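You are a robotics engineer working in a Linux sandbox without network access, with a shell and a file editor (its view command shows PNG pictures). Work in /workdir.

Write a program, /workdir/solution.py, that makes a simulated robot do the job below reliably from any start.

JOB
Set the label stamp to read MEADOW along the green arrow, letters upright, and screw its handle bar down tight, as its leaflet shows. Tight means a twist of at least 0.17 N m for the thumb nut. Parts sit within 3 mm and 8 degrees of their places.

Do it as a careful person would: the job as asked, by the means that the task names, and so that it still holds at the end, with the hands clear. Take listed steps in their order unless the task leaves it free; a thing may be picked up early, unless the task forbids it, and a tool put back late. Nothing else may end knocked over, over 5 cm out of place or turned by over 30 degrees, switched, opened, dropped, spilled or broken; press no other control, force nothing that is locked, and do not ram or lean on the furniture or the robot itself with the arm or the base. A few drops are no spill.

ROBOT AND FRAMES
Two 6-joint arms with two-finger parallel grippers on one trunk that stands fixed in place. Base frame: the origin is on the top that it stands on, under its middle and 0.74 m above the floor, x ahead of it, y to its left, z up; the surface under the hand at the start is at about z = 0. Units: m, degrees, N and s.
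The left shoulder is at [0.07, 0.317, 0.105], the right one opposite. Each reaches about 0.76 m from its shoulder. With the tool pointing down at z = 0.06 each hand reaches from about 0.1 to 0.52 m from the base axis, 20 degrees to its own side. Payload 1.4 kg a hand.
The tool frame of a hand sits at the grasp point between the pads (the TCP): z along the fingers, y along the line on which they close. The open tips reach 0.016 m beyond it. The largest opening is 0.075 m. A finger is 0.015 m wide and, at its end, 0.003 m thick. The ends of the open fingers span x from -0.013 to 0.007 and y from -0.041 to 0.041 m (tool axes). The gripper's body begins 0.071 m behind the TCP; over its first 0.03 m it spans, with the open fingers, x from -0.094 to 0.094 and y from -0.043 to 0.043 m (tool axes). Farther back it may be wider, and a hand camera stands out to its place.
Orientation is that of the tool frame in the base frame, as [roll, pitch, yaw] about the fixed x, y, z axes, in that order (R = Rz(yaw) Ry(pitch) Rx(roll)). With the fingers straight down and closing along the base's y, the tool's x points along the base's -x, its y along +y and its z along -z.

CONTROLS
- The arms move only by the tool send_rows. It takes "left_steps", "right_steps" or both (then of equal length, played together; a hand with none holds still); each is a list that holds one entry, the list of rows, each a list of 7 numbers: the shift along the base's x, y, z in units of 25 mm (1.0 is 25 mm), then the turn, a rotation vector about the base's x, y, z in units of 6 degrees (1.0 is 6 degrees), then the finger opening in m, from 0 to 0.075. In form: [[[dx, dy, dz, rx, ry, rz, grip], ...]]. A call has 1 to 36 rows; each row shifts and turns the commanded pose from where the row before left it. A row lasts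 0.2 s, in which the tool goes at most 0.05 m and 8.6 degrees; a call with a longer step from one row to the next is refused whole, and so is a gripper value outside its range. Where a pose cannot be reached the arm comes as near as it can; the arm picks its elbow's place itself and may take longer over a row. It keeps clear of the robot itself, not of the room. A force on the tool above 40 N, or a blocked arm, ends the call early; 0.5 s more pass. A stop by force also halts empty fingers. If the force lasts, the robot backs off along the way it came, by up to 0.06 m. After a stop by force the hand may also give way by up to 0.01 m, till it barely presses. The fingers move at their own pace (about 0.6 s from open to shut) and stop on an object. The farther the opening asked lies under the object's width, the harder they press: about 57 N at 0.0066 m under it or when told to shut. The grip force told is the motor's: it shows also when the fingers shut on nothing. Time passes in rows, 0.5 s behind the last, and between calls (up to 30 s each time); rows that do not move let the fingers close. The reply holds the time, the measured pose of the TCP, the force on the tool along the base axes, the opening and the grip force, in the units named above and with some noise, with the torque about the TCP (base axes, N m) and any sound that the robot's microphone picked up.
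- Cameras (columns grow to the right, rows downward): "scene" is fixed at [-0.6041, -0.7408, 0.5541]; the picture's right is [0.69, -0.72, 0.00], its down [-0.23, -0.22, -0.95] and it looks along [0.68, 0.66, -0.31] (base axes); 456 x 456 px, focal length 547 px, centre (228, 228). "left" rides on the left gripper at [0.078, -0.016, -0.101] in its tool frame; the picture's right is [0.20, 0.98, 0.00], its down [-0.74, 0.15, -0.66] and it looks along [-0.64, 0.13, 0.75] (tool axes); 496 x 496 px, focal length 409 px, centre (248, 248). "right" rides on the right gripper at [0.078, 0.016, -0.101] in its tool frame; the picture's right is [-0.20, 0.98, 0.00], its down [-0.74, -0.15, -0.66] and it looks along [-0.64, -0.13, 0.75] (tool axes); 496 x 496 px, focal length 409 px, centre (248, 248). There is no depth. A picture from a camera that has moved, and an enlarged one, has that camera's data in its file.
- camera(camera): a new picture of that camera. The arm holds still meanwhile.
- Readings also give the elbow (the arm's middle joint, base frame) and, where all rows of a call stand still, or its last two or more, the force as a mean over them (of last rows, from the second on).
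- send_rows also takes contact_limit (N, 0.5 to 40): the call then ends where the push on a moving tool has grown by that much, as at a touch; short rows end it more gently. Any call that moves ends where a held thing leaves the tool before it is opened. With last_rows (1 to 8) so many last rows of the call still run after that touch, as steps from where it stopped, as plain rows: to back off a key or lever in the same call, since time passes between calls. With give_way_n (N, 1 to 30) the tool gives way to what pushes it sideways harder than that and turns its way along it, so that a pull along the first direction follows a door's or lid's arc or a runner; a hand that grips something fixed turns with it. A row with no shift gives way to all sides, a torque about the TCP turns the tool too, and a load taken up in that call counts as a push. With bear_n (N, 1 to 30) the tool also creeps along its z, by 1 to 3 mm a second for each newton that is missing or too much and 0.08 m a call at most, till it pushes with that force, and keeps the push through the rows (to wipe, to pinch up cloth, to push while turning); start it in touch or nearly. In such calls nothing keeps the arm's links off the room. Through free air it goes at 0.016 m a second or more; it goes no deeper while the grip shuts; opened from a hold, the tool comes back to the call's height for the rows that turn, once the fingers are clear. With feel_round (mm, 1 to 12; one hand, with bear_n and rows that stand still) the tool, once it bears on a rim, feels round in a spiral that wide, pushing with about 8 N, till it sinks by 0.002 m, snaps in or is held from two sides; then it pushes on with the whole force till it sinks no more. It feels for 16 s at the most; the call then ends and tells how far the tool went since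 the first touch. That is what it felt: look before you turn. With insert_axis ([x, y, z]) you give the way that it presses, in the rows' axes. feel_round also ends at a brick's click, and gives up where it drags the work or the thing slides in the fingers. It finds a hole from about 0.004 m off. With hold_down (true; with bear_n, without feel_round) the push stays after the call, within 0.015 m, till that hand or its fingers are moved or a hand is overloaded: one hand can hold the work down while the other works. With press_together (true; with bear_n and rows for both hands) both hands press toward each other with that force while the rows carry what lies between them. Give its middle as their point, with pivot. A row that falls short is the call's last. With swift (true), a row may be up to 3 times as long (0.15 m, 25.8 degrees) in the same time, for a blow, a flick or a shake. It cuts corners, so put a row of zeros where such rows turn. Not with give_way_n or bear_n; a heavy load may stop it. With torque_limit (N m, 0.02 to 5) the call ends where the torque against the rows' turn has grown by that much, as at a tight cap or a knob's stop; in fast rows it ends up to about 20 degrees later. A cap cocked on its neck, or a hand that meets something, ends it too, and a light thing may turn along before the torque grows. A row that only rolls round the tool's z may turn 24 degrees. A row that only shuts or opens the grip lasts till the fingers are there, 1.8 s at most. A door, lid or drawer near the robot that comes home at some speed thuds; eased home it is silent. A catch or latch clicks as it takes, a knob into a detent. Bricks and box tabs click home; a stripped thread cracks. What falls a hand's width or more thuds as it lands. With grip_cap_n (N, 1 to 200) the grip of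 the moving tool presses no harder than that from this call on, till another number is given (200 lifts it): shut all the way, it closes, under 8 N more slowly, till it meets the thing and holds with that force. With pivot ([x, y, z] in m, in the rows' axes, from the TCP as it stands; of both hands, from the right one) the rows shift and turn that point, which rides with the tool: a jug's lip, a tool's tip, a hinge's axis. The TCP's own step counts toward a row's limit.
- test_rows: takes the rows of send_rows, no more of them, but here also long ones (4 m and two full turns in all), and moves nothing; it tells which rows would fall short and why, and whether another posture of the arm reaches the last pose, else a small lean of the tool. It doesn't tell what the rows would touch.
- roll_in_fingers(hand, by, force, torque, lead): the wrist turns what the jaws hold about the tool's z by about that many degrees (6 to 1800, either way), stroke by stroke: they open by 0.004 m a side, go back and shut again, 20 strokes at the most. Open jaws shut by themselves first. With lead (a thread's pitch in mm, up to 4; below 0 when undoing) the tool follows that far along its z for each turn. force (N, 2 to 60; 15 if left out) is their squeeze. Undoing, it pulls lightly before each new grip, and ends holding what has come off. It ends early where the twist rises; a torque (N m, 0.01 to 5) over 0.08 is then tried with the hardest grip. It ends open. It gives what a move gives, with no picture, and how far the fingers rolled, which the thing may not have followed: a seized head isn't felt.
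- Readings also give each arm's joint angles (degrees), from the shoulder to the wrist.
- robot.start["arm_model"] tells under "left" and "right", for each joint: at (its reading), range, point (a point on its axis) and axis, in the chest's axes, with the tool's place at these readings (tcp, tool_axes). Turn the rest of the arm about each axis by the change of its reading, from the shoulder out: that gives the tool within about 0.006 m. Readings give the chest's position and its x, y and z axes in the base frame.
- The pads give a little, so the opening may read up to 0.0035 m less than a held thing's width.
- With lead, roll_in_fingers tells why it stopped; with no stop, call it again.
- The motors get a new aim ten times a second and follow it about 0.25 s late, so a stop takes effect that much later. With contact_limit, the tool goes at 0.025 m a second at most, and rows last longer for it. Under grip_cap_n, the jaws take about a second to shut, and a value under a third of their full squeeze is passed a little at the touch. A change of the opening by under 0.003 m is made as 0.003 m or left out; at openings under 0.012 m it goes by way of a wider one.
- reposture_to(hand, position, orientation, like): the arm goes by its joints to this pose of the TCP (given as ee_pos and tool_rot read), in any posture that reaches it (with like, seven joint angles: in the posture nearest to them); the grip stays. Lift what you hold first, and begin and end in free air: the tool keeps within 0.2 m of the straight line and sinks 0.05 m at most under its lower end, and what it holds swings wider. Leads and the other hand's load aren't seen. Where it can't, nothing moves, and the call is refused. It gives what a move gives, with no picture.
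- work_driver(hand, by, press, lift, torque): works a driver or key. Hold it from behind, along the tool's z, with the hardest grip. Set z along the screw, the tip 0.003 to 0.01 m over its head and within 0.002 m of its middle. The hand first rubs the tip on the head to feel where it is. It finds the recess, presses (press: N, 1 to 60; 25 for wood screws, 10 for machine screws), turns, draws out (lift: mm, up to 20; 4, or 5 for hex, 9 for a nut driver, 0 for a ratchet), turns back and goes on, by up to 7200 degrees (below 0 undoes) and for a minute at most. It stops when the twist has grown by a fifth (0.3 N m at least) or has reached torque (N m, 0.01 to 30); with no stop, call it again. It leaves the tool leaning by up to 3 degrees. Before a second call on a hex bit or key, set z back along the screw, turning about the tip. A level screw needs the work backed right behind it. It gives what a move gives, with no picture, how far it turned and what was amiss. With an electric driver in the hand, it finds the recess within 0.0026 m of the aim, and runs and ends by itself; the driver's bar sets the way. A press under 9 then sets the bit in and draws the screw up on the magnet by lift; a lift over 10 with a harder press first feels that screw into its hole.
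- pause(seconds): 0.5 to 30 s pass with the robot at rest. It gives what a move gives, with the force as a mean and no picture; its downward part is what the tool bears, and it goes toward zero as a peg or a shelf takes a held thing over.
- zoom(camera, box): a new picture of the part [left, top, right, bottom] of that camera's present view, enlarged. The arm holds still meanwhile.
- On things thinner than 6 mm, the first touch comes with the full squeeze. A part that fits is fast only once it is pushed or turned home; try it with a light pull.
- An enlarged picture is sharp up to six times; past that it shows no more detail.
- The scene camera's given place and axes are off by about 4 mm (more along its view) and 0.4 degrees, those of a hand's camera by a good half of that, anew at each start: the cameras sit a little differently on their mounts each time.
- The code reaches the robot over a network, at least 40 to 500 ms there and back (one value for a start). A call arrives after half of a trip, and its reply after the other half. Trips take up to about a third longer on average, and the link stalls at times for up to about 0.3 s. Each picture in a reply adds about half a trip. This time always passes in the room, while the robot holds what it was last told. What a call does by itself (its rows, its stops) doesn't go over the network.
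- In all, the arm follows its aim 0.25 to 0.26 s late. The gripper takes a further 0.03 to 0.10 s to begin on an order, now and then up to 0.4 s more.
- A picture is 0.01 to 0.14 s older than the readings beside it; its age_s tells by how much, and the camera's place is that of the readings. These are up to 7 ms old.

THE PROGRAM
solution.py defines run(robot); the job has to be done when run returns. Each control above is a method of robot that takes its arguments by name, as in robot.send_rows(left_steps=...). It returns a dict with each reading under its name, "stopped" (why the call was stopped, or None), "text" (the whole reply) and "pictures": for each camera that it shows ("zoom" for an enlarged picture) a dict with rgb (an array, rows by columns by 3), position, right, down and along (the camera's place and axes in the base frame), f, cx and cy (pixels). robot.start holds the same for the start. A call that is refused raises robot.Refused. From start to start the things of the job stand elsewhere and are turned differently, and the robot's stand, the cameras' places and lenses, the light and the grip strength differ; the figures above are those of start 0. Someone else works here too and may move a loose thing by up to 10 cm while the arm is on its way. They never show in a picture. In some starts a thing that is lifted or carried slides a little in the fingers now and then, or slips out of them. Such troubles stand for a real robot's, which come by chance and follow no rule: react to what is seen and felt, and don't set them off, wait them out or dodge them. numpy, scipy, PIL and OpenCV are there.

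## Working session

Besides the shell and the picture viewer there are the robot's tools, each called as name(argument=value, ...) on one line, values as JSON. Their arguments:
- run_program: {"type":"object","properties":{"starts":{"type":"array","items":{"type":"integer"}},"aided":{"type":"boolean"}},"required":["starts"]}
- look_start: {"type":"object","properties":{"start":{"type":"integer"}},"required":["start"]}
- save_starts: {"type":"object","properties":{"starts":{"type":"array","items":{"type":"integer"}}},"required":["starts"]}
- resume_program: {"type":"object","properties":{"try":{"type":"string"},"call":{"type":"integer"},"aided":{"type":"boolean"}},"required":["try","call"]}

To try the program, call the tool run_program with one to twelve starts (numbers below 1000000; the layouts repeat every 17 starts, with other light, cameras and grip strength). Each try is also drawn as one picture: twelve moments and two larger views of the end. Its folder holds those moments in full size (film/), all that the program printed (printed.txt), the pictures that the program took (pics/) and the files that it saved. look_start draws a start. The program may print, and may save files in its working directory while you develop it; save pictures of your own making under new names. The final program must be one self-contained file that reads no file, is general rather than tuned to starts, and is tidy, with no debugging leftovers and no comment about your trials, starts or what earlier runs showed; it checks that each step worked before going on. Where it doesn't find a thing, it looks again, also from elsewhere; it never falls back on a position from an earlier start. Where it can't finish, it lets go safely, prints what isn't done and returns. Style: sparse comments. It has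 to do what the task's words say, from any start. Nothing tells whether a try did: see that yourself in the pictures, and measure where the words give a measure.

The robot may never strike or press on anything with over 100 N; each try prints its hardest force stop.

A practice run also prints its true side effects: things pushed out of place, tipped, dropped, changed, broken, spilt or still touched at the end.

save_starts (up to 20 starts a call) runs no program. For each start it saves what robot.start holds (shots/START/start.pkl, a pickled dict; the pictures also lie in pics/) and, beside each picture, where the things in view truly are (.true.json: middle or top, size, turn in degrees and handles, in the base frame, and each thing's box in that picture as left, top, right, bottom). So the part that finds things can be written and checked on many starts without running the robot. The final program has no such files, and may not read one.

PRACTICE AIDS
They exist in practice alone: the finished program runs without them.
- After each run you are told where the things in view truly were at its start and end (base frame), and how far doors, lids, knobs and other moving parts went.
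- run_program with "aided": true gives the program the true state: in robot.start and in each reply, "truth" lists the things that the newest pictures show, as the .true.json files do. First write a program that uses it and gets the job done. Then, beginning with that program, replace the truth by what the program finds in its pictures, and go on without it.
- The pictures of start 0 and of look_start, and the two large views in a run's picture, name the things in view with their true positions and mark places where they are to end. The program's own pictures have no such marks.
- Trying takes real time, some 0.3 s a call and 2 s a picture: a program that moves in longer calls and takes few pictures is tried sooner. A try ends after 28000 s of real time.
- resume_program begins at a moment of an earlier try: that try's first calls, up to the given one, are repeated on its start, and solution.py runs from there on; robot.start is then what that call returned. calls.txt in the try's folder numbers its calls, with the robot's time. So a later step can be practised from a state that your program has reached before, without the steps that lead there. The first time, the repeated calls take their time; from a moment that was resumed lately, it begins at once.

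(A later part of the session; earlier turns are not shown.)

```bash
cd /workdir; cat src/6_find.py
```

```text
# ---------------------------------------------------------------- searching the table

CELL = 0.004
TABLE = np.stack(np.meshgrid(np.arange(-0.1, 0.9, CELL), np.arange(-0.8, 0.8, CELL), [0.0], indexing="ij"), -1)[:, :, 0]
PLACES = TABLE[::5, ::5].reshape(-1, 3) + 0.015 * EZ
LOOKOUTS = np.array([[base, shoulder, elbow, -5, yaw, roll] for base in range(-90, 91, 15)
                     for shoulder, elbow in ((-25, 25), (-12, 10), (0, -2), (20, -28), (35, -45))
                     for yaw, roll in ((0, 0), (-10, 55), (10, -55), (-8, 105), (8, -105))], float)

# Large things from above: rectangles in mm, painted in turn with how much table, wood and other colours speak for them.
PATTERNS = {
    "frame": [((-140, 140, -62, 62), (0.7, 0, -0.7)), ((-114, 114, -36, 36), (-1, 0, 1))],
    "holder": [((-100, 100, -80, 80), (0, -1, 0)), ((-78, 78, -58, 58), (-1, 1, 0))],
    "bar": [((-122, 122, -36, 36), (0.1, -0.5, 0)), ((-100, 100, -14, 14), (-0.5, 1, 0))],
    "leaflet": [((-250, 250, -30, 0), (1, 0, 0)), ((-250, 250, 0, 50), (2, 0, 0)), ((-210, 210, 0, 50), (-1.5, 0, 0.5))],
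}


class Snapshot:
    """A wide picture sorted by colour, with the camera's cast taken off by the table's hue."""

    def __init__(self, view, mask):
        r, g, b = np.moveaxis(np.log(view.img + 6), 2, 0)
        self.view, self.mask, self.hue = view, mask, np.complex64(0.87 * (r - b) + 1j * (g - (r + b) / 2))
        table = (np.abs(self.hue.imag - 0.23) < 0.13) & (np.abs(self.hue.real) < 0.4) & (mask > 0)
        if table.mean() > 0.05:
            self.hue += HUES["table"] - np.median(self.hue.real[table]) - 1j * np.median(self.hue.imag[table])
        table = np.abs(self.hue - HUES["table"]) < 0.08
        wood = (np.abs(np.angle(self.hue / HUES["wood"])) < 0.5) & (np.abs(np.abs(self.hue) - 0.38) < 0.22)
        self.classes = np.uint8(np.dstack([table, wood, ~table & ~wood, mask]) * mask[..., None] * 255)

    def shows_table(self, P):
        """Whether a fair part of these points in the camera show the table; at the leaflet's drawings they do not."""
        uv = self.view.project(P)
        near = self.view.sample(uv[None], self.classes)[0][self.view.inside(uv)].sum(0)
        return near[0] > 0.25 * near[3]

    def blobs(self, camera, hue):
        """Points in the camera where a patch of this hue has about the size of a small part."""
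        share = self.hue / hue
        like = (np.abs(share) > 0.55) & (np.abs(np.angle(share)) < (0.24 if hue.real > 0 else 0.45))
        like = cv2.morphologyEx(np.uint8(like) * self.mask, cv2.MORPH_CLOSE, np.ones((7, 7)))
        _, _, stats, centres = cv2.connectedComponentsWithStats(like)
        for i in np.argsort(-stats[1:, 4]) + 1:
            ray = self.view.ray(centres[i])
            P = ray * (camera[2, 3] - 0.02) / max(-camera[2, :3] @ ray, 0.01)
            if norm(P) < 0.56 and 130 < stats[i, 4] * (P[2] / self.view.f / MM) ** 2 < 2000:
                yield P


def from_above(view, classes, camera, height, steepest=0.33):
    """The shares of table, wood, other colours and all that is seen, on the level plane at this height."""
    P = carry(inv(camera), TABLE + height * EZ)
    uv = view.project(P)
    seen = (P[..., 2] > 0.02) & view.inside(uv) & (camera[2, 3] - height > steepest * norm(P))
    return view.sample(np.clip(uv, -1, 1e4), classes) * np.float32(seen[..., None] / 255)


def match(top, pattern, step, turns=180):
    """The best few places of a pattern in a view from above, as (score, pose)."""
    half = int(np.hypot(*np.abs(pattern[0][0])[1:3]) * MM / CELL) + 8
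    padded = np.pad(np.float32(top[..., :3]), ((half, half), (half, half), (0, 0)))
    u, scores = np.arange(-half, half + 1) * CELL / MM, []
    for yaw in range(0, turns, step):
        kernel, w = np.zeros((len(u), len(u), 3), np.float32), (u[:, None] + 1j * u) * np.exp(-1j * yaw * DEG)
        for (x0, x1, y0, y1), weights in pattern:
            kernel[(x0 <= w.real) & (w.real < x1) & (y0 <= w.imag) & (w.imag < y1)] = weights
        scores.append(cv2.matchTemplate(padded, kernel, cv2.TM_CCORR) / kernel.max(2).sum())
    best, yaw = np.max(scores, 0), np.argmax(scores, 0) * step
    for _ in range(3):
        at = np.unravel_index(best.argmax(), best.shape)
        yield best[at], pose(rz(yaw[at]), TABLE[at])
        best[norm(TABLE - TABLE[at]) < 0.06] = 0


class Finder(Bench):
    LOOSE = np.diag([0.02] * 3 + [12 * DEG] * 3) ** 2

    def __init__(self, robot):
        super().__init__(robot)
        self.album, self.chart, self.searched = [], np.zeros((*TABLE.shape[:2], 4)), set()
        self.blind, self.surveyed = True, False
        view = View(robot.start["pictures"]["scene"])
        shot = Snapshot(view, np.ones(view.rgb.shape[:2], np.uint8))
        self.widen_rim(from_above(view, shot.classes, view.told, 0, 0.2))

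    def widen_rim(self, top):
        table = cv2.morphologyEx(np.uint8(top[..., 0] > 0.5), cv2.MORPH_OPEN, np.ones((7, 7)))
        points = np.vstack([self.rim, TABLE[table > 0]])
        self.rim = points[ConvexHull(points[:, :2]).vertices]

    def open_part(self, arm, view, things=()):
        """The pixels that neither the gripper nor one of these things covers."""
        mask = np.ones(view.rgb.shape[:2], np.uint8)
        bodies = [carry(inv(arm.mount), solid.points) for solid in gripper_solids(arm.width)]
        bodies += [carry(inv(arm.camera()) @ t.pose, solid.points) for t in things for solid in t.shape.solids]
        for P in bodies:
            if P[:, 2].min() > 0.005:
                cv2.fillConvexPoly(mask, cv2.convexHull(np.int32(view.project(P))), 0)
        return cv2.erode(mask, np.ones((9, 9)))

    def coverage(self, camera, view, mask):
        """How well a small part would show at each place."""
        P = carry(inv(camera), PLACES)
        uv, distance = view.project(P), norm(P)
        u, v = np.int32(np.clip(uv, 0, view.size - 1)).T
        steep = np.clip((camera[2, 3] / distance - 0.42) / 0.2, 0, 1)
        return mask[v, u] * view.inside(uv, 25) * steep * np.clip((0.56 - distance) / 0.15, 0, 1)

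    def go_and_look(self, weight, used, arms=None):
        """Takes the arm and posture that show most of the weighted places."""
        ground, choices = self.ground(), []
        for arm in arms or self.arms:
            mask = cv2.erode(self.open_part(arm, arm.view), np.ones((31, 31)))
            poses, points = np.array([arm.tool(q) for q in LOOKOUTS]), self.swept(arm)
            free = (ground.room(poses, points, 20) > 0.03) & (ground.overhang(poses, points) == 0)
            for i in np.flatnonzero(free & (LOOKOUTS[:, 1] <= (0 if self.blind else 90))):
                way = np.abs(LOOKOUTS[i] - arm.q) @ [1, 1, 1, 0, 0, 0.4] + 150 * (arm is not self.active)
                gain = weight @ self.coverage(poses[i] @ arm.mount, arm.view, mask) / (200 + way)
                choices.append((gain * ((arm, i) not in used), arm, i))
        _, arm, i = max(choices, key=lambda choice: choice[0])
        used.add((arm, i))
        self.use(arm)
        arm.opening = arm.WIDE
        self.travel(arm, arm.tool(LOOKOUTS[i]))
        return arm

    def identify(self, arm, thing, views, groups, reach):
        """Tries groups of poses in turn and gives the first fit that is good in spite of its look-alikes, or None."""
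        def best(starts, reaches):
            fits = [Fit(views, thing.shape, X, X, self.LOOSE, reaches) for X in starts]
            return max(fits, key=lambda fit: fit.share if fit.share < 0.78 else 1 + (fit.share - 0.7) * fit.count)

        for poses in groups:
            starts = slide(views[0], thing.shape, inv(arm.camera()) @ poses, reach)
            if starts and starts[0][0] > 0.2:
                fit = best([X for _, X in starts[:5]], (reach // 7, reach // 10, 6, 4, 3, 2, 2))
                if fit.share > 0.45:
                    fit = best([fit.X @ twin for twin in TWINS[thing.kind]], (reach // 8, 6, 4, 3, 2, 2))
                if fit.share > 0.78 and fit.count > 0.45 * thing.shape.visible(fit.X)[:, 9].sum():
                    return fit
        return None

    def fell_on(self, thing, centre):
        """Whether the thing may have come to lie on or against another one here."""
        return thing.last is not None and any(norm(t.centre - centre) < t.radius + 0.02 for t in self.standing(self.leaflet))

    def likely(self, arm, shot, thing, surround):
        """Whether the thing may lie amid these points: in reach, and on the table unless it fell onto something."""
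        centre = surround.mean(0)
        near = centre[0] > -0.1 and min(norm(centre - a.chain.base) for a in self.arms) < 0.68
        return near and (self.fell_on(thing, centre) or shot.shows_table(carry(inv(arm.camera()), surround)))

    def guesses(self, thing, eye, centre):
        """Groups of poses, the likelier first, in which the thing's head would show in line with this point."""
        def spun(rest, lift=0.0, step=15):
            head = carry(rest, [0, 0, thing.points[:, 2].max() - 0.007])
            at = eye + (centre - eye) * (eye[2] - head[2] - lift) / (eye[2] - centre[2])
            turns = (0,) if thing.kind == "nut" and abs(rest[2, 2]) > 0.99 else range(0, 360, step)
            return [pose(rz(a), at) @ shift(*-head) @ rest for a in turns]

        rests = thing.rests() if thing.kind == "block" else [thing.rests()[i] for i in (0, 1, 5)]
        yield spun(rests[0])
        yield [X for rest in rests[1:] for X in spun(rest)]
        if self.fell_on(thing, centre):
            yield [X for rest in rests for X in spun(rest, 0.04)]
            tilts = [pose(turn(a)) for turn in (rx, ry) for a in (-30, 30)]
            yield [X for rest in rests for tilt in tilts for X in spun(tilt @ rest, 0.025, 24)]

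    def spot_small(self, arm, shot, thing, zooms):
        """Gives the places where the thing may lie, if it is not made out at any."""
        camera, leads = arm.camera(), []
        for P in shot.blobs(camera, thing.hue):
            centre = carry(camera, P)
            if not self.likely(arm, shot, thing, centre + ring(0.03, 0, n=24)):
                continue
            others = [carry(inv(camera), t.centre) for t in self.standing(thing) if t.hue]
            if arm.tuned and any(norm(np.cross(Q, P / norm(P))) < 0.014 for Q in others):
                continue
            key = next((key for key in zooms if norm(key - P) < 0.008), tuple(P))
            zooms[key] = zooms.get(key) or self.close_up(arm, shot.view, P, 0.035)
            self.screen(arm, [zooms[key]], thing, centre)
            fit = self.identify(arm, thing, [zooms[key]], self.guesses(thing, camera[:3, 3], centre), 120)
            same = [t for t in self.standing() if t.hue == thing.hue]
            if fit and not any(self.learn(arm, t, fit, 30) for t in same) and self.adopt(arm, thing, fit):
                return []
            leads.append(centre)
        return leads

    def spot_large(self, arm, shot, thing):
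        camera, leads = arm.camera(), []
        top = {"frame": PLATE_TOP, "holder": 18, "bar": BAR_THICK}[thing.kind] * MM
        for lift in (0, 0.04) if thing is self.bar and thing.last is not None else (0,):
            for score, X in match(from_above(shot.view, shot.classes, camera, top + lift), PATTERNS[thing.kind], 4):
                (x0, x1, y0, y1), _ = PATTERNS[thing.kind][0]
                surround = carry(X, corners(np.linspace(x0, x1, 12), (y0, y1), (top / MM,)) * MM)
                if score < 0.3 or not self.likely(arm, shot, thing, surround):
                    continue
                self.screen(arm, [shot.view], thing, X[:3, 3])
                groups = [[shift(z=lift) @ X @ pose(rz(a + b)) @ rest for a in (-5, -2.5, 0, 2.5, 5) for b in (0, 180)]
                          for rest in thing.rests()[:1 if thing.last is None else 2]]
                fit = self.identify(arm, thing, [shot.view], groups, 42)
                if fit and self.adopt(arm, thing, fit):
                    return []
                leads += [X[:3, 3]] * int(score > 0.4)
        return leads

    def update_chart(self):
        """Lays the pictures so far on the table, by what is now known of the arms, and seeks the leaflet's foot."""
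        self.chart[:] = 0
        for arm, q, classes in self.album:
            if arm.tuned:
                self.chart += from_above(arm.view, classes, arm.tool(q) @ arm.mount, 0)
        score, X = next(match(self.chart / np.maximum(self.chart[..., 3:], 1), PATTERNS["leaflet"], 3, 360))
        if score > 0.6:
            self.leaflet.put(X, 5 * MM, 2)
        self.blind &= not self.leaflet.known and len(self.album) < 14

    def look_round(self, arm):
        """Looks for all that is missing in a new picture. Gives how well each place showed, and leads to follow."""
        view, zooms = arm.see(), {}
        shot = Snapshot(view, self.open_part(arm, view))
        loose = [t for t in self.things if not t.carrier and t is not self.leaflet]
        for thing in loose:
            if thing.known and (arm.tuned or thing.radius > 0.05):
                if view.inside(view.project(carry(inv(arm.camera()), thing.centre)), 20):
                    self.sight(arm, thing, [view])
        leads = sum((self.spot_small(arm, shot, t, zooms) for t in loose if t.hue and not (t.known and arm.tuned)), [])
        leads += sum((self.spot_large(arm, shot, t) for t in loose if not t.hue and not t.known), [])
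        leads = [p for p in leads if all(norm(p - t.centre) > 0.015 + 0.7 * t.radius for t in self.standing(self.leaflet))]
        if arm.tuned:
            self.widen_rim(from_above(view, shot.classes, arm.camera(), 0, 0.5))
        if not self.surveyed:
            self.album.append((arm, arm.q, shot.classes))
            self.update_chart()
        mask = cv2.erode(self.open_part(arm, view, self.standing(self.leaflet)), np.ones((21, 21)))
        shown = [self.coverage(arm.camera(), view, part) for part in (mask, 0.7 * shot.mask)]
        return np.maximum(*shown), leads

    def around(self, point, radius):
        return np.exp(-0.5 * (norm((PLACES - point)[:, :2]) / radius) ** 2)

    def find(self, needed, wanted=()):
        """Looks from one place after another, first where a missing thing last was."""
        r = np.min([norm(PLACES - arm.chain.base) for arm in self.arms], axis=0)
        reachable = (r > 0.06) * np.clip((0.66 - r) / 0.1, 0, 1) * np.clip(PLACES[:, 0] / 0.1 + 0.2, 0.1, 1)
        unseen, leads, followed = np.ones(len(PLACES)), [], []
        for count in range(45):
            missing = [t for t in (*needed, *(wanted if count < 18 else ())) if not t.known]
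            if not missing:
                return self.searched.clear()
            weight = sum(np.exp(-(PLACES[:, 1] / 0.6) ** 4) if t.last is None else
                         0.01 + self.around(t.last, 0.07) + 0.1 * self.around(t.last, 0.2) for t in missing) / len(missing)
            leads = [p for p in leads if sum(norm(p - before) < 0.05 for before in followed) < 2][:1]
            followed += leads
            weight = reachable * weight * unseen + sum(4 * self.around(p, 0.06) for p in leads)
            try:
                arm = self.go_and_look(weight, self.searched) if count else self.active
            except Setback:
                continue
            shown, leads = self.look_round(arm)
            unseen *= 1 - 0.85 * shown
        if not all(t.known for t in needed):
            raise Setback("cannot find the " + ", the ".join(t.name for t in needed if not t.known))

    def survey(self):
        for arm in self.arms:
            for base in (0, -25, 25, -50):
                if arm.find_mount():
                    break
                self.travel(arm, arm.tool(arm.TUCKED + [base * arm.side, 0, 0, 0, 0, 0]))
        self.find([self.frame, *self.parts], [self.holder, self.leaflet])
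        for arm in sorted(self.arms, key=lambda arm: arm is not self.active):
            used = set()
            for place in (-0.08, 0.08, 0):
                self.go_and_look(self.around(carry(self.frame.pose, place * EX), 0.06), used, [arm])
                self.look_round(arm)
        self.surveyed, self.blind = True, False

    def bare(self, points):
        """Whether the table was seen bare all round these points."""
        table = cv2.blur(np.float32(self.chart[..., 0] > 0.4 * self.chart[..., 3]), (15, 15))
        return table[tuple(np.int32((points - TABLE[0, 0])[:, :2] / CELL).T)] > 0.8
```

```bash
cd /workdir; cat src/7_job.py
```

```text
# ---------------------------------------------------------------- picking up and setting down

class Handler(Finder):
    def stops(self, thing, ground, rests, step=30):
        """Poses in which the thing can be set down on free spots between the arms."""
        grid = np.array([shift(x, y) for x in np.arange(0.14, 0.47, 0.01) for y in np.arange(-0.35, 0.351, 0.01)])
        free = ground.room(grid, np.r_[ring(0.015, 0, n=6), ring(0.03, 0, n=10)], 6) > -1 * MM
        spots = []
        for p in sorted(grid[free & self.bare(grid[:, :3, 3]), :3, 3],
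                        key=lambda p: max(norm(p - arm.chain.base) for arm in self.arms)):
            if all(norm(p - s) > 0.045 + 0.3 * abs(p[1]) for s in spots):
                spots.append(p)
        if not spots:
            raise Setback("no free spot on the table")
        stops = np.array([pose(rz(a), p) @ X for p in spots[:24] for a in range(0, 360, step) for X in rests])
        return stops[ground.room(stops, thing.bulk, 10) > -1 * MM]

    def plan(self, thing, goals, lift):
        """The arm and grasp to pick the thing with, and where it goes: a goal, or a stop for a new grasp. Or None."""
        grasps, ground = GRASPS[thing.kind], self.ground(thing)
        here = grasp_costs(self.arms, grasps, thing.pose[None], ground, 0.012, 0.6)[0] + thing.shunned
        there = 1.5 * grasp_costs(self.arms, grasps, goals, self.ground(thing, *self.blocks), lift)
        there[:, :, ~grasps.final] = np.inf
        stops, costs, checked = np.zeros((0, 4, 4)), None, set()
        while len(checked) < 60:
            direct, to_go = here + there.min(0), there.min(0)
            onward = np.full((1, *here.shape), np.inf)
            if direct.min() > 9 and costs is None:
                rests = thing.rests()[:1 if thing.pose[2, 2] > 0.7 else 6]
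                stops = self.stops(thing, ground, rests, 90 if thing.kind == "nut" else 30)
                costs = grasp_costs(self.arms, grasps, stops, ground, 0.012)
            for _ in range(4 if len(stops) else 0):
                onward = costs + 6 + (costs + to_go).min((1, 2), keepdims=True)
                to_go = np.minimum(to_go, onward.min(0))
            total = np.minimum(direct, here + onward.min(0))
            a, k = np.unravel_index(total.argmin(), total.shape)
            if np.isinf(total[a, k]):
                break
            arm, last = self.arms[a], total[a, k] == direct[a, k]
            i = (there if last else onward)[:, a, k].argmin()
            self.use(arm)
            arm.opening = grasps.width[k] + PLAY
            if (a, k) not in checked:
                checked.add((a, k))
                here[a, k] += arm.cramped(thing.pose @ grasps.poses[k])
            elif (a, k, last, i) not in checked:
                checked.add((a, k, last, i))
                (there if last else costs)[i, a, k] += arm.cramped((goals if last else stops)[i] @ grasps.poses[k])
            else:
                return (arm, k, i, None) if last else (arm, k, None, stops[i])
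        return None

    def drag(self, thing):
        """Draws a thing that no grasp reaches into the open, with the fingertips on its top."""
        ground, planned = self.ground(thing), thing.pose
        P = carry(planned, thing.points)
        top = P[P[:, 2] > P[:, 2].max() - 2 * MM].mean(0)
        tips = np.array([tool_pose(h, a, top, 0, -6.5 * MM * np.sign(a))
                         for h, a in options(range(0, 360, 15), range(-40, 51, 10)).T])
        moves = np.array([shift(*rz(a) @ EX * length) for a in range(0, 360, 15) for length in (0.025, 0.045)])
        costs = grasp_costs(self.arms, Grasps(tips, 0.008 - PLAY), np.array([shift(), *moves]), ground, 0.012)
        costs = costs[1:] + costs[0]
        for cost, move in zip(costs, moves):
            way = np.array([shift(*u * move[:3, 3]) @ planned for u in (0.25, 0.5, 0.75, 1)])
            reach = min(norm(top + move[:3, 3] - arm.chain.base) for arm in self.arms)
            cost += 300 * np.mean(np.subtract(*ground.under(way, thing.bulk, ground.grown[2])) < -2 * MM)
            cost += 40 * np.mean([ground.under(move, ring(r, 0) + top, ground.grown[6])[1] > 0 for r in (0.03, 0.045)])
            cost += 200 * max(abs(reach - 0.32) - 0.12, 0)
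        for _ in range(40):
            m, a, k = np.unravel_index(costs.argmin(), costs.shape)
            if np.isinf(costs[m, a, k]):
                break
            arm, touch = self.arms[a], inv(planned) @ tips[k]
            self.use(arm)
            arm.opening = 0.008
            if np.isinf(arm.cramped(tips[k])):
                costs[:, a, k] = np.inf
            elif np.isinf(arm.cramped(moves[m] @ tips[k])):
                costs[m, a, k] = np.inf
            else:
                self.approach(arm, thing, shift(z=3 * MM) @ tips[k])
                arm.settle(shift(z=3 * MM) @ thing.pose @ touch, TIP, 1.5 * MM)
                T = shift(z=-4 * MM) @ thing.pose @ touch
                arm.follow([*arm.line(T), *arm.line(moves[m] @ T, T)], 0.004, press=True)
                thing.lose(carry(moves[m], thing.centre))
                return arm.follow(arm.rise(arm.tool(), 0.04), 0.012)

    def confirm(self, arm, thing, planned):
        if not self.sight(arm, thing, [arm.see()], 0.012):
            thing.lose(carry(planned, thing.middle))
            raise Setback(f"the {thing.name} is not where it was")
        distance, angle = apart(planned, thing.pose)
        if distance > 0.012 or angle > 8:
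            raise Setback(f"the {thing.name} has moved")

    def approach(self, arm, thing, T):
        """Brings the empty hand down to T, looking twice whether the thing is still there."""
        planned = thing.pose
        self.travel(arm, arm.tool(arm.rise(T, 0.04)[-1]))
        self.confirm(arm, thing, planned)
        T = thing.pose @ inv(planned) @ T
        arm.follow([*arm.rise(T, 0.025)[::-1], arm.joints(T)], 0.012)
        self.confirm(arm, thing, planned)

    def close_on(self, arm, T, force):
        arm.settle(T, 0.6 * TIP, 0.9 * MM)
        if norm(arm.miss(T, 0.6 * TIP, arm.q)[:3]) > 5 * MM:
            raise Setback(f"the {arm.hand} hand does not get to its place")
        arm.grip(0, grip_cap_n=force)

    def pick(self, arm, thing, k, sure):
        grasps = GRASPS[thing.kind]
        grasp, width = grasps.poses[k], grasps.width[k]
        self.use(arm)
        arm.opening = width + PLAY
        tried = np.outer([a is arm for a in self.arms], norm((grasps.poses - grasp).reshape(-1, 16)) < 0.3)
        thing.shunned = thing.shunned + 2.0 * tried
        self.approach(arm, thing, thing.pose @ grasp)
        self.close_on(arm, thing.pose @ grasp, grasps.force)
        if not width - 0.006 < arm.width < width + 0.004:
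            thing.lose(thing.centre)
            raise Setback(f"missed the {thing.name}")
        arm.load, arm.grasp, arm.hold = thing, grasp, inv(arm.tool()) @ thing.pose
        arm.hold[1, 3] -= carry(arm.hold, thing.middle)[1]
        arm.follow(arm.rise(arm.tool(), 0.03), 0.012)
        self.check_hold(arm, sure)
        thing.shunned = thing.shunned - 2.0 * tried

    def release(self, arm):
        thing, arm.load = arm.load, None
        if thing:
            thing.put(arm.tool() @ arm.hold, 3 * MM, 4, 2 * MM, 3)
        arm.grip(max(arm.width, 0.024) + 0.016)
        arm.follow(arm.rise(arm.tool(), 0.033), 0.012)

    def set_down(self, arm, X):
        thing = arm.load
        self.travel(arm, arm.tool(arm.rise(X @ inv(arm.hold), 0.03)[-1]))
        self.check_hold(arm, False)
        T = X @ inv(arm.hold)
        T[2, 3] += max(2 * MM - carry(T, self.swept(arm)[:-len(thing.bulk)])[:, 2].min(), 0)
        arm.follow([*arm.rise(T, 0.02)[::-1], *arm.line(shift(z=-3 * MM) @ T, T)], 0.006, press=True)
        self.release(arm)
        thing.put(thing.flat(thing.pose), 3 * MM, 4)
        self.confirm(arm, thing, thing.pose)

    def put_aside(self, arm):
        """Sets the load down on a free spot: flat if the hand can, else as it hangs."""
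        thing, ground = arm.load, self.ground()
        hanging = ry(-10) @ DOWN @ arm.hold[:3, :3]
        hanging = pose(hanging, -hanging @ thing.middle)
        stops = self.stops(thing, ground, [*thing.rests(), shift(z=-carry(hanging, thing.points)[:, 2].min()) @ hanging])
        lifted = shift(z=4 * MM) @ stops
        costs = grasp_costs([arm], Grasps([inv(arm.hold)], arm.width), lifted, ground, 0.012, 0.6)[:, 0, 0]
        costs += 5 * (stops[:, 2, 2] < 0.7) + 30 * (np.abs(stops[:, 2, :3]).max(1) < 0.995)
        costs += 10 * norm(stops[:, :3, 3] - arm.tool()[:3, 3])
        if not np.isfinite(costs).any():
            raise Setback(f"nowhere to put the {thing.name}")
        self.set_down(arm, stops[costs.argmin()])

    def free_hands(self):
        """After a setback: sets down what a hand still holds, and lifts the open hand off."""
        arm = self.active
        arm.note(self.robot.pause(seconds=1))
        try:
            self.check_grip(arm)
        except Setback:
            pass
        if arm.load:
            self.put_aside(arm)
        elif not arm.opening:
            self.release(arm)

    def make_room(self, thing):
        """At first only has the thing and its neighbours looked at anew; the next time, drags it."""
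        thing.stuck = not thing.stuck
        if not thing.stuck:
            return self.drag(thing)
        for other in [t for t in self.parts if t.known and not t.carrier and norm(t.centre - thing.centre) < 0.1]:
            other.lose(other.centre)
        self.find([thing], self.parts)

    def fetch(self, thing, places, lift):
        """Gets the thing into a hand, in a grasp that reaches one of the places, given in the frame."""
        for _ in range(6):
            plan = self.plan(thing, self.frame.pose @ places, lift)
            if not plan:
                self.make_room(thing)
                break
            arm, k, goal, stop = plan
            self.pick(arm, thing, k, stop is None)
            if stop is None:
                return arm, places[goal]
            self.set_down(arm, stop)
        raise Setback(f"found no good grasp of the {thing.name}")


# ---------------------------------------------------------------- the job

class Job(Handler):
    # The torque reading at which a nut is left; it includes the wrist's friction.
    TIGHT = 0.36
    NUT_SEAT = (COLLAR_TOP + BAR_THICK) * MM

    def __init__(self, robot):
        super().__init__(robot)
        self.proofread, self.tight = False, []

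    def see_stamp(self, arm, views):
        """Takes the frame, and the bar once it is on, as landmarks."""
        return any([self.sight(arm, t, views) for t in (self.frame, self.bar) if t is self.frame or t.carrier])

    def sits(self, arm, thing, place, view, height):
        """Whether the thing shows on this place in the frame; if so, it is taken to ride there from now on."""
        thing.put(place, 0.6 * MM, 3, 4 * MM, 3, self.frame)
        if self.sight(arm, thing, self.with_close_up(arm, thing, view)[-1:]):
            d = gap(place, thing.seat)
            if norm(d[:2]) < 2 * MM and -8 * MM < d[2] < height and norm(d[3:5 if thing.kind == "nut" else 6]) < 6 * DEG:
                return True
        thing.lose(thing.centre)
        return False

    def with_close_up(self, arm, thing, view):
        P = carry(inv(arm.camera()), thing.centre)
        return [view] if thing is self.bar else [view, self.close_up(arm, view, P, thing.radius + 0.016)]

    def line_up(self, arm, entry, clear, within):
        """Holds the load just over its entry pose, given in the frame, so that the shoulder alone lowers it there."""
        def target():
            return self.frame.pose @ entry @ inv(arm.hold)

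        self.travel(arm, arm.tool(arm.rise(target(), clear)[-1]))
        for attempt in range(6):
            if not self.see_stamp(arm, self.check_hold(arm)):
                self.frame.loosen(2 * MM, 1)
                raise Setback("cannot make out the frame")
            distance, angle = apart(inv(arm.hold), arm.grasp)
            if distance > 8 * MM or angle > 12:
                raise Setback(f"the {arm.load.name} has slid in the fingers")
            if attempt == 0:
                arm.follow(arm.line(shift(z=5 * MM) @ target()), 0.008)
            if arm.settle(target(), arm.hold[:3, 3], within * (1 + attempt / 4), 5 * MM) and attempt:
                break
        if norm(arm.miss(target(), arm.hold[:3, 3], arm.q)[:2]) > 3.5 * MM:
            raise Setback(f"cannot line the {arm.load.name} up")
        return target()

    def push(self, arm, T, depth):
        """Lowers the load from over its entry at T by depth and presses it home; gives how far short it stays."""
        point, home = arm.hold[:3, 3], shift(z=-depth) @ T
        q = arm.q.copy()
        while arm.miss(T, point, q)[2] < 3 * MM:
            q[1] += 0.05
        arm.follow([q, *arm.line(shift(z=-8 * MM) @ home, arm.tool(q))], 0.004, press=True)
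        for size in (0.8, 1.5, 2.2):
            if -arm.miss(home, point, arm.q)[2] < 2 * MM:
                break
            aim, turn = arm.aim, np.linspace(0, 4 * np.pi, 17)
            arm.send([aim + size * np.array([0, 0.4, 0, np.sin(a), np.cos(a), 2 * np.sin(a / 2)]) for a in turn] + [aim])
        self.frame.loosen(0.7 * MM, 0.3)
        self.check_hold(arm, False)
        return (inv(self.frame.pose) @ arm.tool() @ arm.hold)[2, 3]

    def insert(self, thing, places, depth, clear, height=1.6 * MM):
        """Brings the thing down by depth onto one of the places, given in the frame, and checks that it sits there."""
        self.find([self.frame])
        for _ in range(2):  # it may be there already, if it slipped out just above
            X = inv(self.frame.pose) @ (thing.pose if thing.known else shift(*thing.last))
            place = min(places, key=lambda place: apart(place, X) @ np.array([1, 1e-5]))
            if norm((place - X)[:2, 3]) < (0.006 if thing.known else 0.03) and self.inspect([(thing, place)], height):
                return
            if thing.known:
                break
            self.find([thing])
        arm, place = self.fetch(thing, places, depth + 0.008)
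        for _ in range(3):
            T = self.line_up(arm, shift(z=depth) @ place, clear, 0.5 * MM)
            if self.push(arm, T, depth) < place[2, 3] + 4 * MM:
                break
            arm.follow(arm.rise(arm.tool(), 0.025), 0.008)
        else:
            raise Setback(f"the {thing.name} does not go in")
        self.release(arm)
        view = arm.see()
        self.see_stamp(arm, [view])
        if not self.sits(arm, thing, place, view, height):
            raise Setback(f"the {thing.name} does not sit right")

    def inspect(self, seats, height):
        """Looks from up to three places whether each thing sits on its place."""
        used = set()
        for _ in range(3):
            arm = self.go_and_look(sum(self.around((self.frame.pose @ X)[:3, 3], 0.04) for _, X in seats), used)
            view = arm.see()
            if self.see_stamp(arm, [view]):
                seats = [(thing, place) for thing, place in seats if not self.sits(arm, thing, place, view, height)]
            if not seats:
                return True
        return False

    def pocket(self, block):
        return shift((self.blocks.index(block) - 2.5) * POCKET_PITCH * MM, 0, -SHANK * MM)

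    def set_letter(self, block):
        self.insert(block, self.pocket(block)[None], SHANK * MM, 0.022)

    def read_word(self):
        self.proofread = self.inspect([(block, self.pocket(block)) for block in self.blocks], 2.2 * MM)

    def set_bar(self):
        places = np.array([pose(rz(a), COLLAR_TOP * MM * EZ) for a in (0, 180)])
        self.insert(self.bar, places, (STUD_TOP - COLLAR_TOP) * MM, 0.015)

    def set_nut(self, nut):
        taken = [np.sign(other.seat[0, 3]) for other in self.nuts if other.carrier]
        places = [pose(rz(a), np.array([side * STUD_X, 0, STUD_TOP - 8]) * MM)
                  for side in (-1, 1) if side not in taken for a in range(0, 360, 15)]
        self.insert(nut, np.array(places), 8 * MM, 0.015, 4 * MM)

    def circle(self, nut):
        """The arm that can go farthest round the nut, and its tool poses there in clockwise order."""
        ground, choices = self.ground(nut), []
        for lean in (0, 10, 20, 30):
            poses = np.array([tool_pose(-h, lean, 9 * MM * EZ, 4.5 * MM) for h in range(0, 360, 4)])
            costs = grasp_costs(self.arms, Grasps(poses, 24.6 * MM), self.upright(nut)[None], ground, 0.01)[0]
            for arm, blocked in zip(self.arms, np.isinf(costs)):
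                order = np.roll(np.arange(len(poses)), -blocked.argmax())
                arc = max(np.split(order, np.flatnonzero(blocked[order])), key=len)[3:-2]
                choices.append((len(arc) * (1 - lean / 45) + 5 * (arm is self.active), arm, poses[arc]))
        _, arm, poses = max(choices, key=lambda choice: choice[0])
        if len(poses) < 12:
            raise Setback(f"cannot turn the {nut.name}")
        return arm, poses

    def see_nut(self, arm, nut):
        """Measures how far down its stud the nut is."""
        self.frame.loosen(0.5 * MM, 0.2)
        nut.loosen(0.15 * MM, 0, 0.6 * MM, 0.5)
        views = self.with_close_up(arm, nut, arm.see())
        self.see_stamp(arm, views)
        if not self.sight(arm, nut, views[-1:]):
            nut.lose(nut.centre)
            raise Setback(f"the {nut.name} is not on its stud")

    def upright(self, nut):
        return pose(self.frame.pose[:3, :3], nut.pose[:3, 3])

    def screw(self, nut):
        """Runs the nut down in long, light strokes, then tightens it in short ones with a hard grip."""
        arm, grasps = self.circle(nut)
        self.use(arm)
        arm.opening, snug = 0.042, nut in self.tight
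        rolls = arm.joints(self.upright(nut) @ grasps)[:, 5]
        middle = min(np.abs(rolls - 16).argmin(), len(grasps) - 9)
        T = self.upright(nut) @ grasps[middle if snug else 0]
        self.travel(arm, arm.tool(arm.rise(T, 0.025)[-1]))
        self.see_nut(arm, nut)
        for _ in range(50):
            path, first = arm.joints(self.upright(nut) @ grasps), middle if snug else 0
            at = np.abs(path[:, 5] - arm.q[5]).argmin()
            arm.follow(path[np.linspace(at, first, abs(at - first) + 1).round().astype(int)], 0.04 if at != first else 0.01)
            arm.take_aim()
            self.see_nut(arm, nut)
            self.close_on(arm, self.upright(nut) @ grasps[first], 200 if snug else 10)
            if not 0.02 < arm.width < 0.028:
                raise Setback(f"missed the {nut.name}")
            path, down = arm.joints(self.upright(nut) @ grasps), nut.seat[2, 3] < self.NUT_SEAT + 2 * MM
            if snug:
                twist = self.tighten(arm, arm.joints(self.upright(nut) @ grasps[first:first + 9]))
            else:
                twist = arm.twist if arm.follow(path, torque_limit=0.1) else 0.2
            arm.grip(0.042)
            if snug and twist >= self.TIGHT:
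                self.release(arm)
                if not down:
                    raise Setback(f"the {nut.name} jams before it is down")
                return self.tight.append(nut)
            snug = down and twist > 0.12
        raise Setback(f"the {nut.name} does not tighten")

    def tighten(self, arm, path):
        """Turns on in small steps till two readings in a row are high enough; gives the last twist."""
        steps = np.linspace(0, len(path) - 1, 2 * len(path) - 1)[1:]
        path = np.array([np.interp(steps, range(len(path)), column) for column in (path - path[0] + arm.q).T]).T
        for aim in arm.ahead(path)[0]:
            arm.send([aim] * 2)
            twist = arm.twist
            if twist >= self.TIGHT:
                arm.note(self.robot.pause(seconds=0.5))
                twist = (twist + arm.twist) / 2
            if twist >= self.TIGHT or arm.width < 0.0215:
                break
        return twist

    def left_to_do(self):
        """The open steps in their order, as (words, action, arguments)."""
        steps = [(not self.surveyed, "finding the parts", self.survey)]
        steps += [(not b.carrier, f"setting the {b.name}", self.set_letter, b) for b in self.blocks]
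        steps += [(not self.proofread, "checking the word", self.read_word),
                  (not self.bar.carrier, "laying the handle bar on", self.set_bar)]
        for nut in self.nuts:
            steps += [(not nut.carrier, f"putting the {nut.name} on", self.set_nut, nut),
                      (nut not in self.tight, f"tightening the {nut.name}", self.screw, nut)]
        if self.tight:
            first = self.tight[0]
            steps += [(self.tight.count(first) < 2, f"checking that the {first.name} is still tight", self.screw, first)]
        return [step[1:] for step in steps if step[0]]

    def attempt(self, action, *arguments):
        try:
            action(*arguments)
            return True
        except (Setback, self.robot.Refused) as setback:
            print("Setback:", setback)
            for arm in self.arms:
                arm.aim = arm.aim if isinstance(setback, Setback) else None
            return False

    def work(self):
        tries = Counter()
        while self.left_to_do() and not any(arm.load for arm in self.arms):
            steps = self.left_to_do()
            letters = [step for step in steps if step[1] == steps[0][1] == self.set_letter]
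            words, *step = min(letters or steps[:1], key=lambda step: tries[step[0]] // 3)
            tries[words] += 1
            if tries[words] > 12:
                break
            if not self.attempt(*step):
                any(self.attempt(self.free_hands) for _ in range(3))
        for arm in sorted(self.arms, key=lambda arm: arm is not self.active):
            if arm.load:
                self.attempt(self.release, arm)
            self.attempt(self.park, arm)
        left = [words for words, *_ in self.left_to_do()]
        print("Not done: " + "; ".join(left) if left else "Done: the stamp reads MEADOW and both thumb nuts are tight.")


def run(robot):
    Job(robot).work()
```

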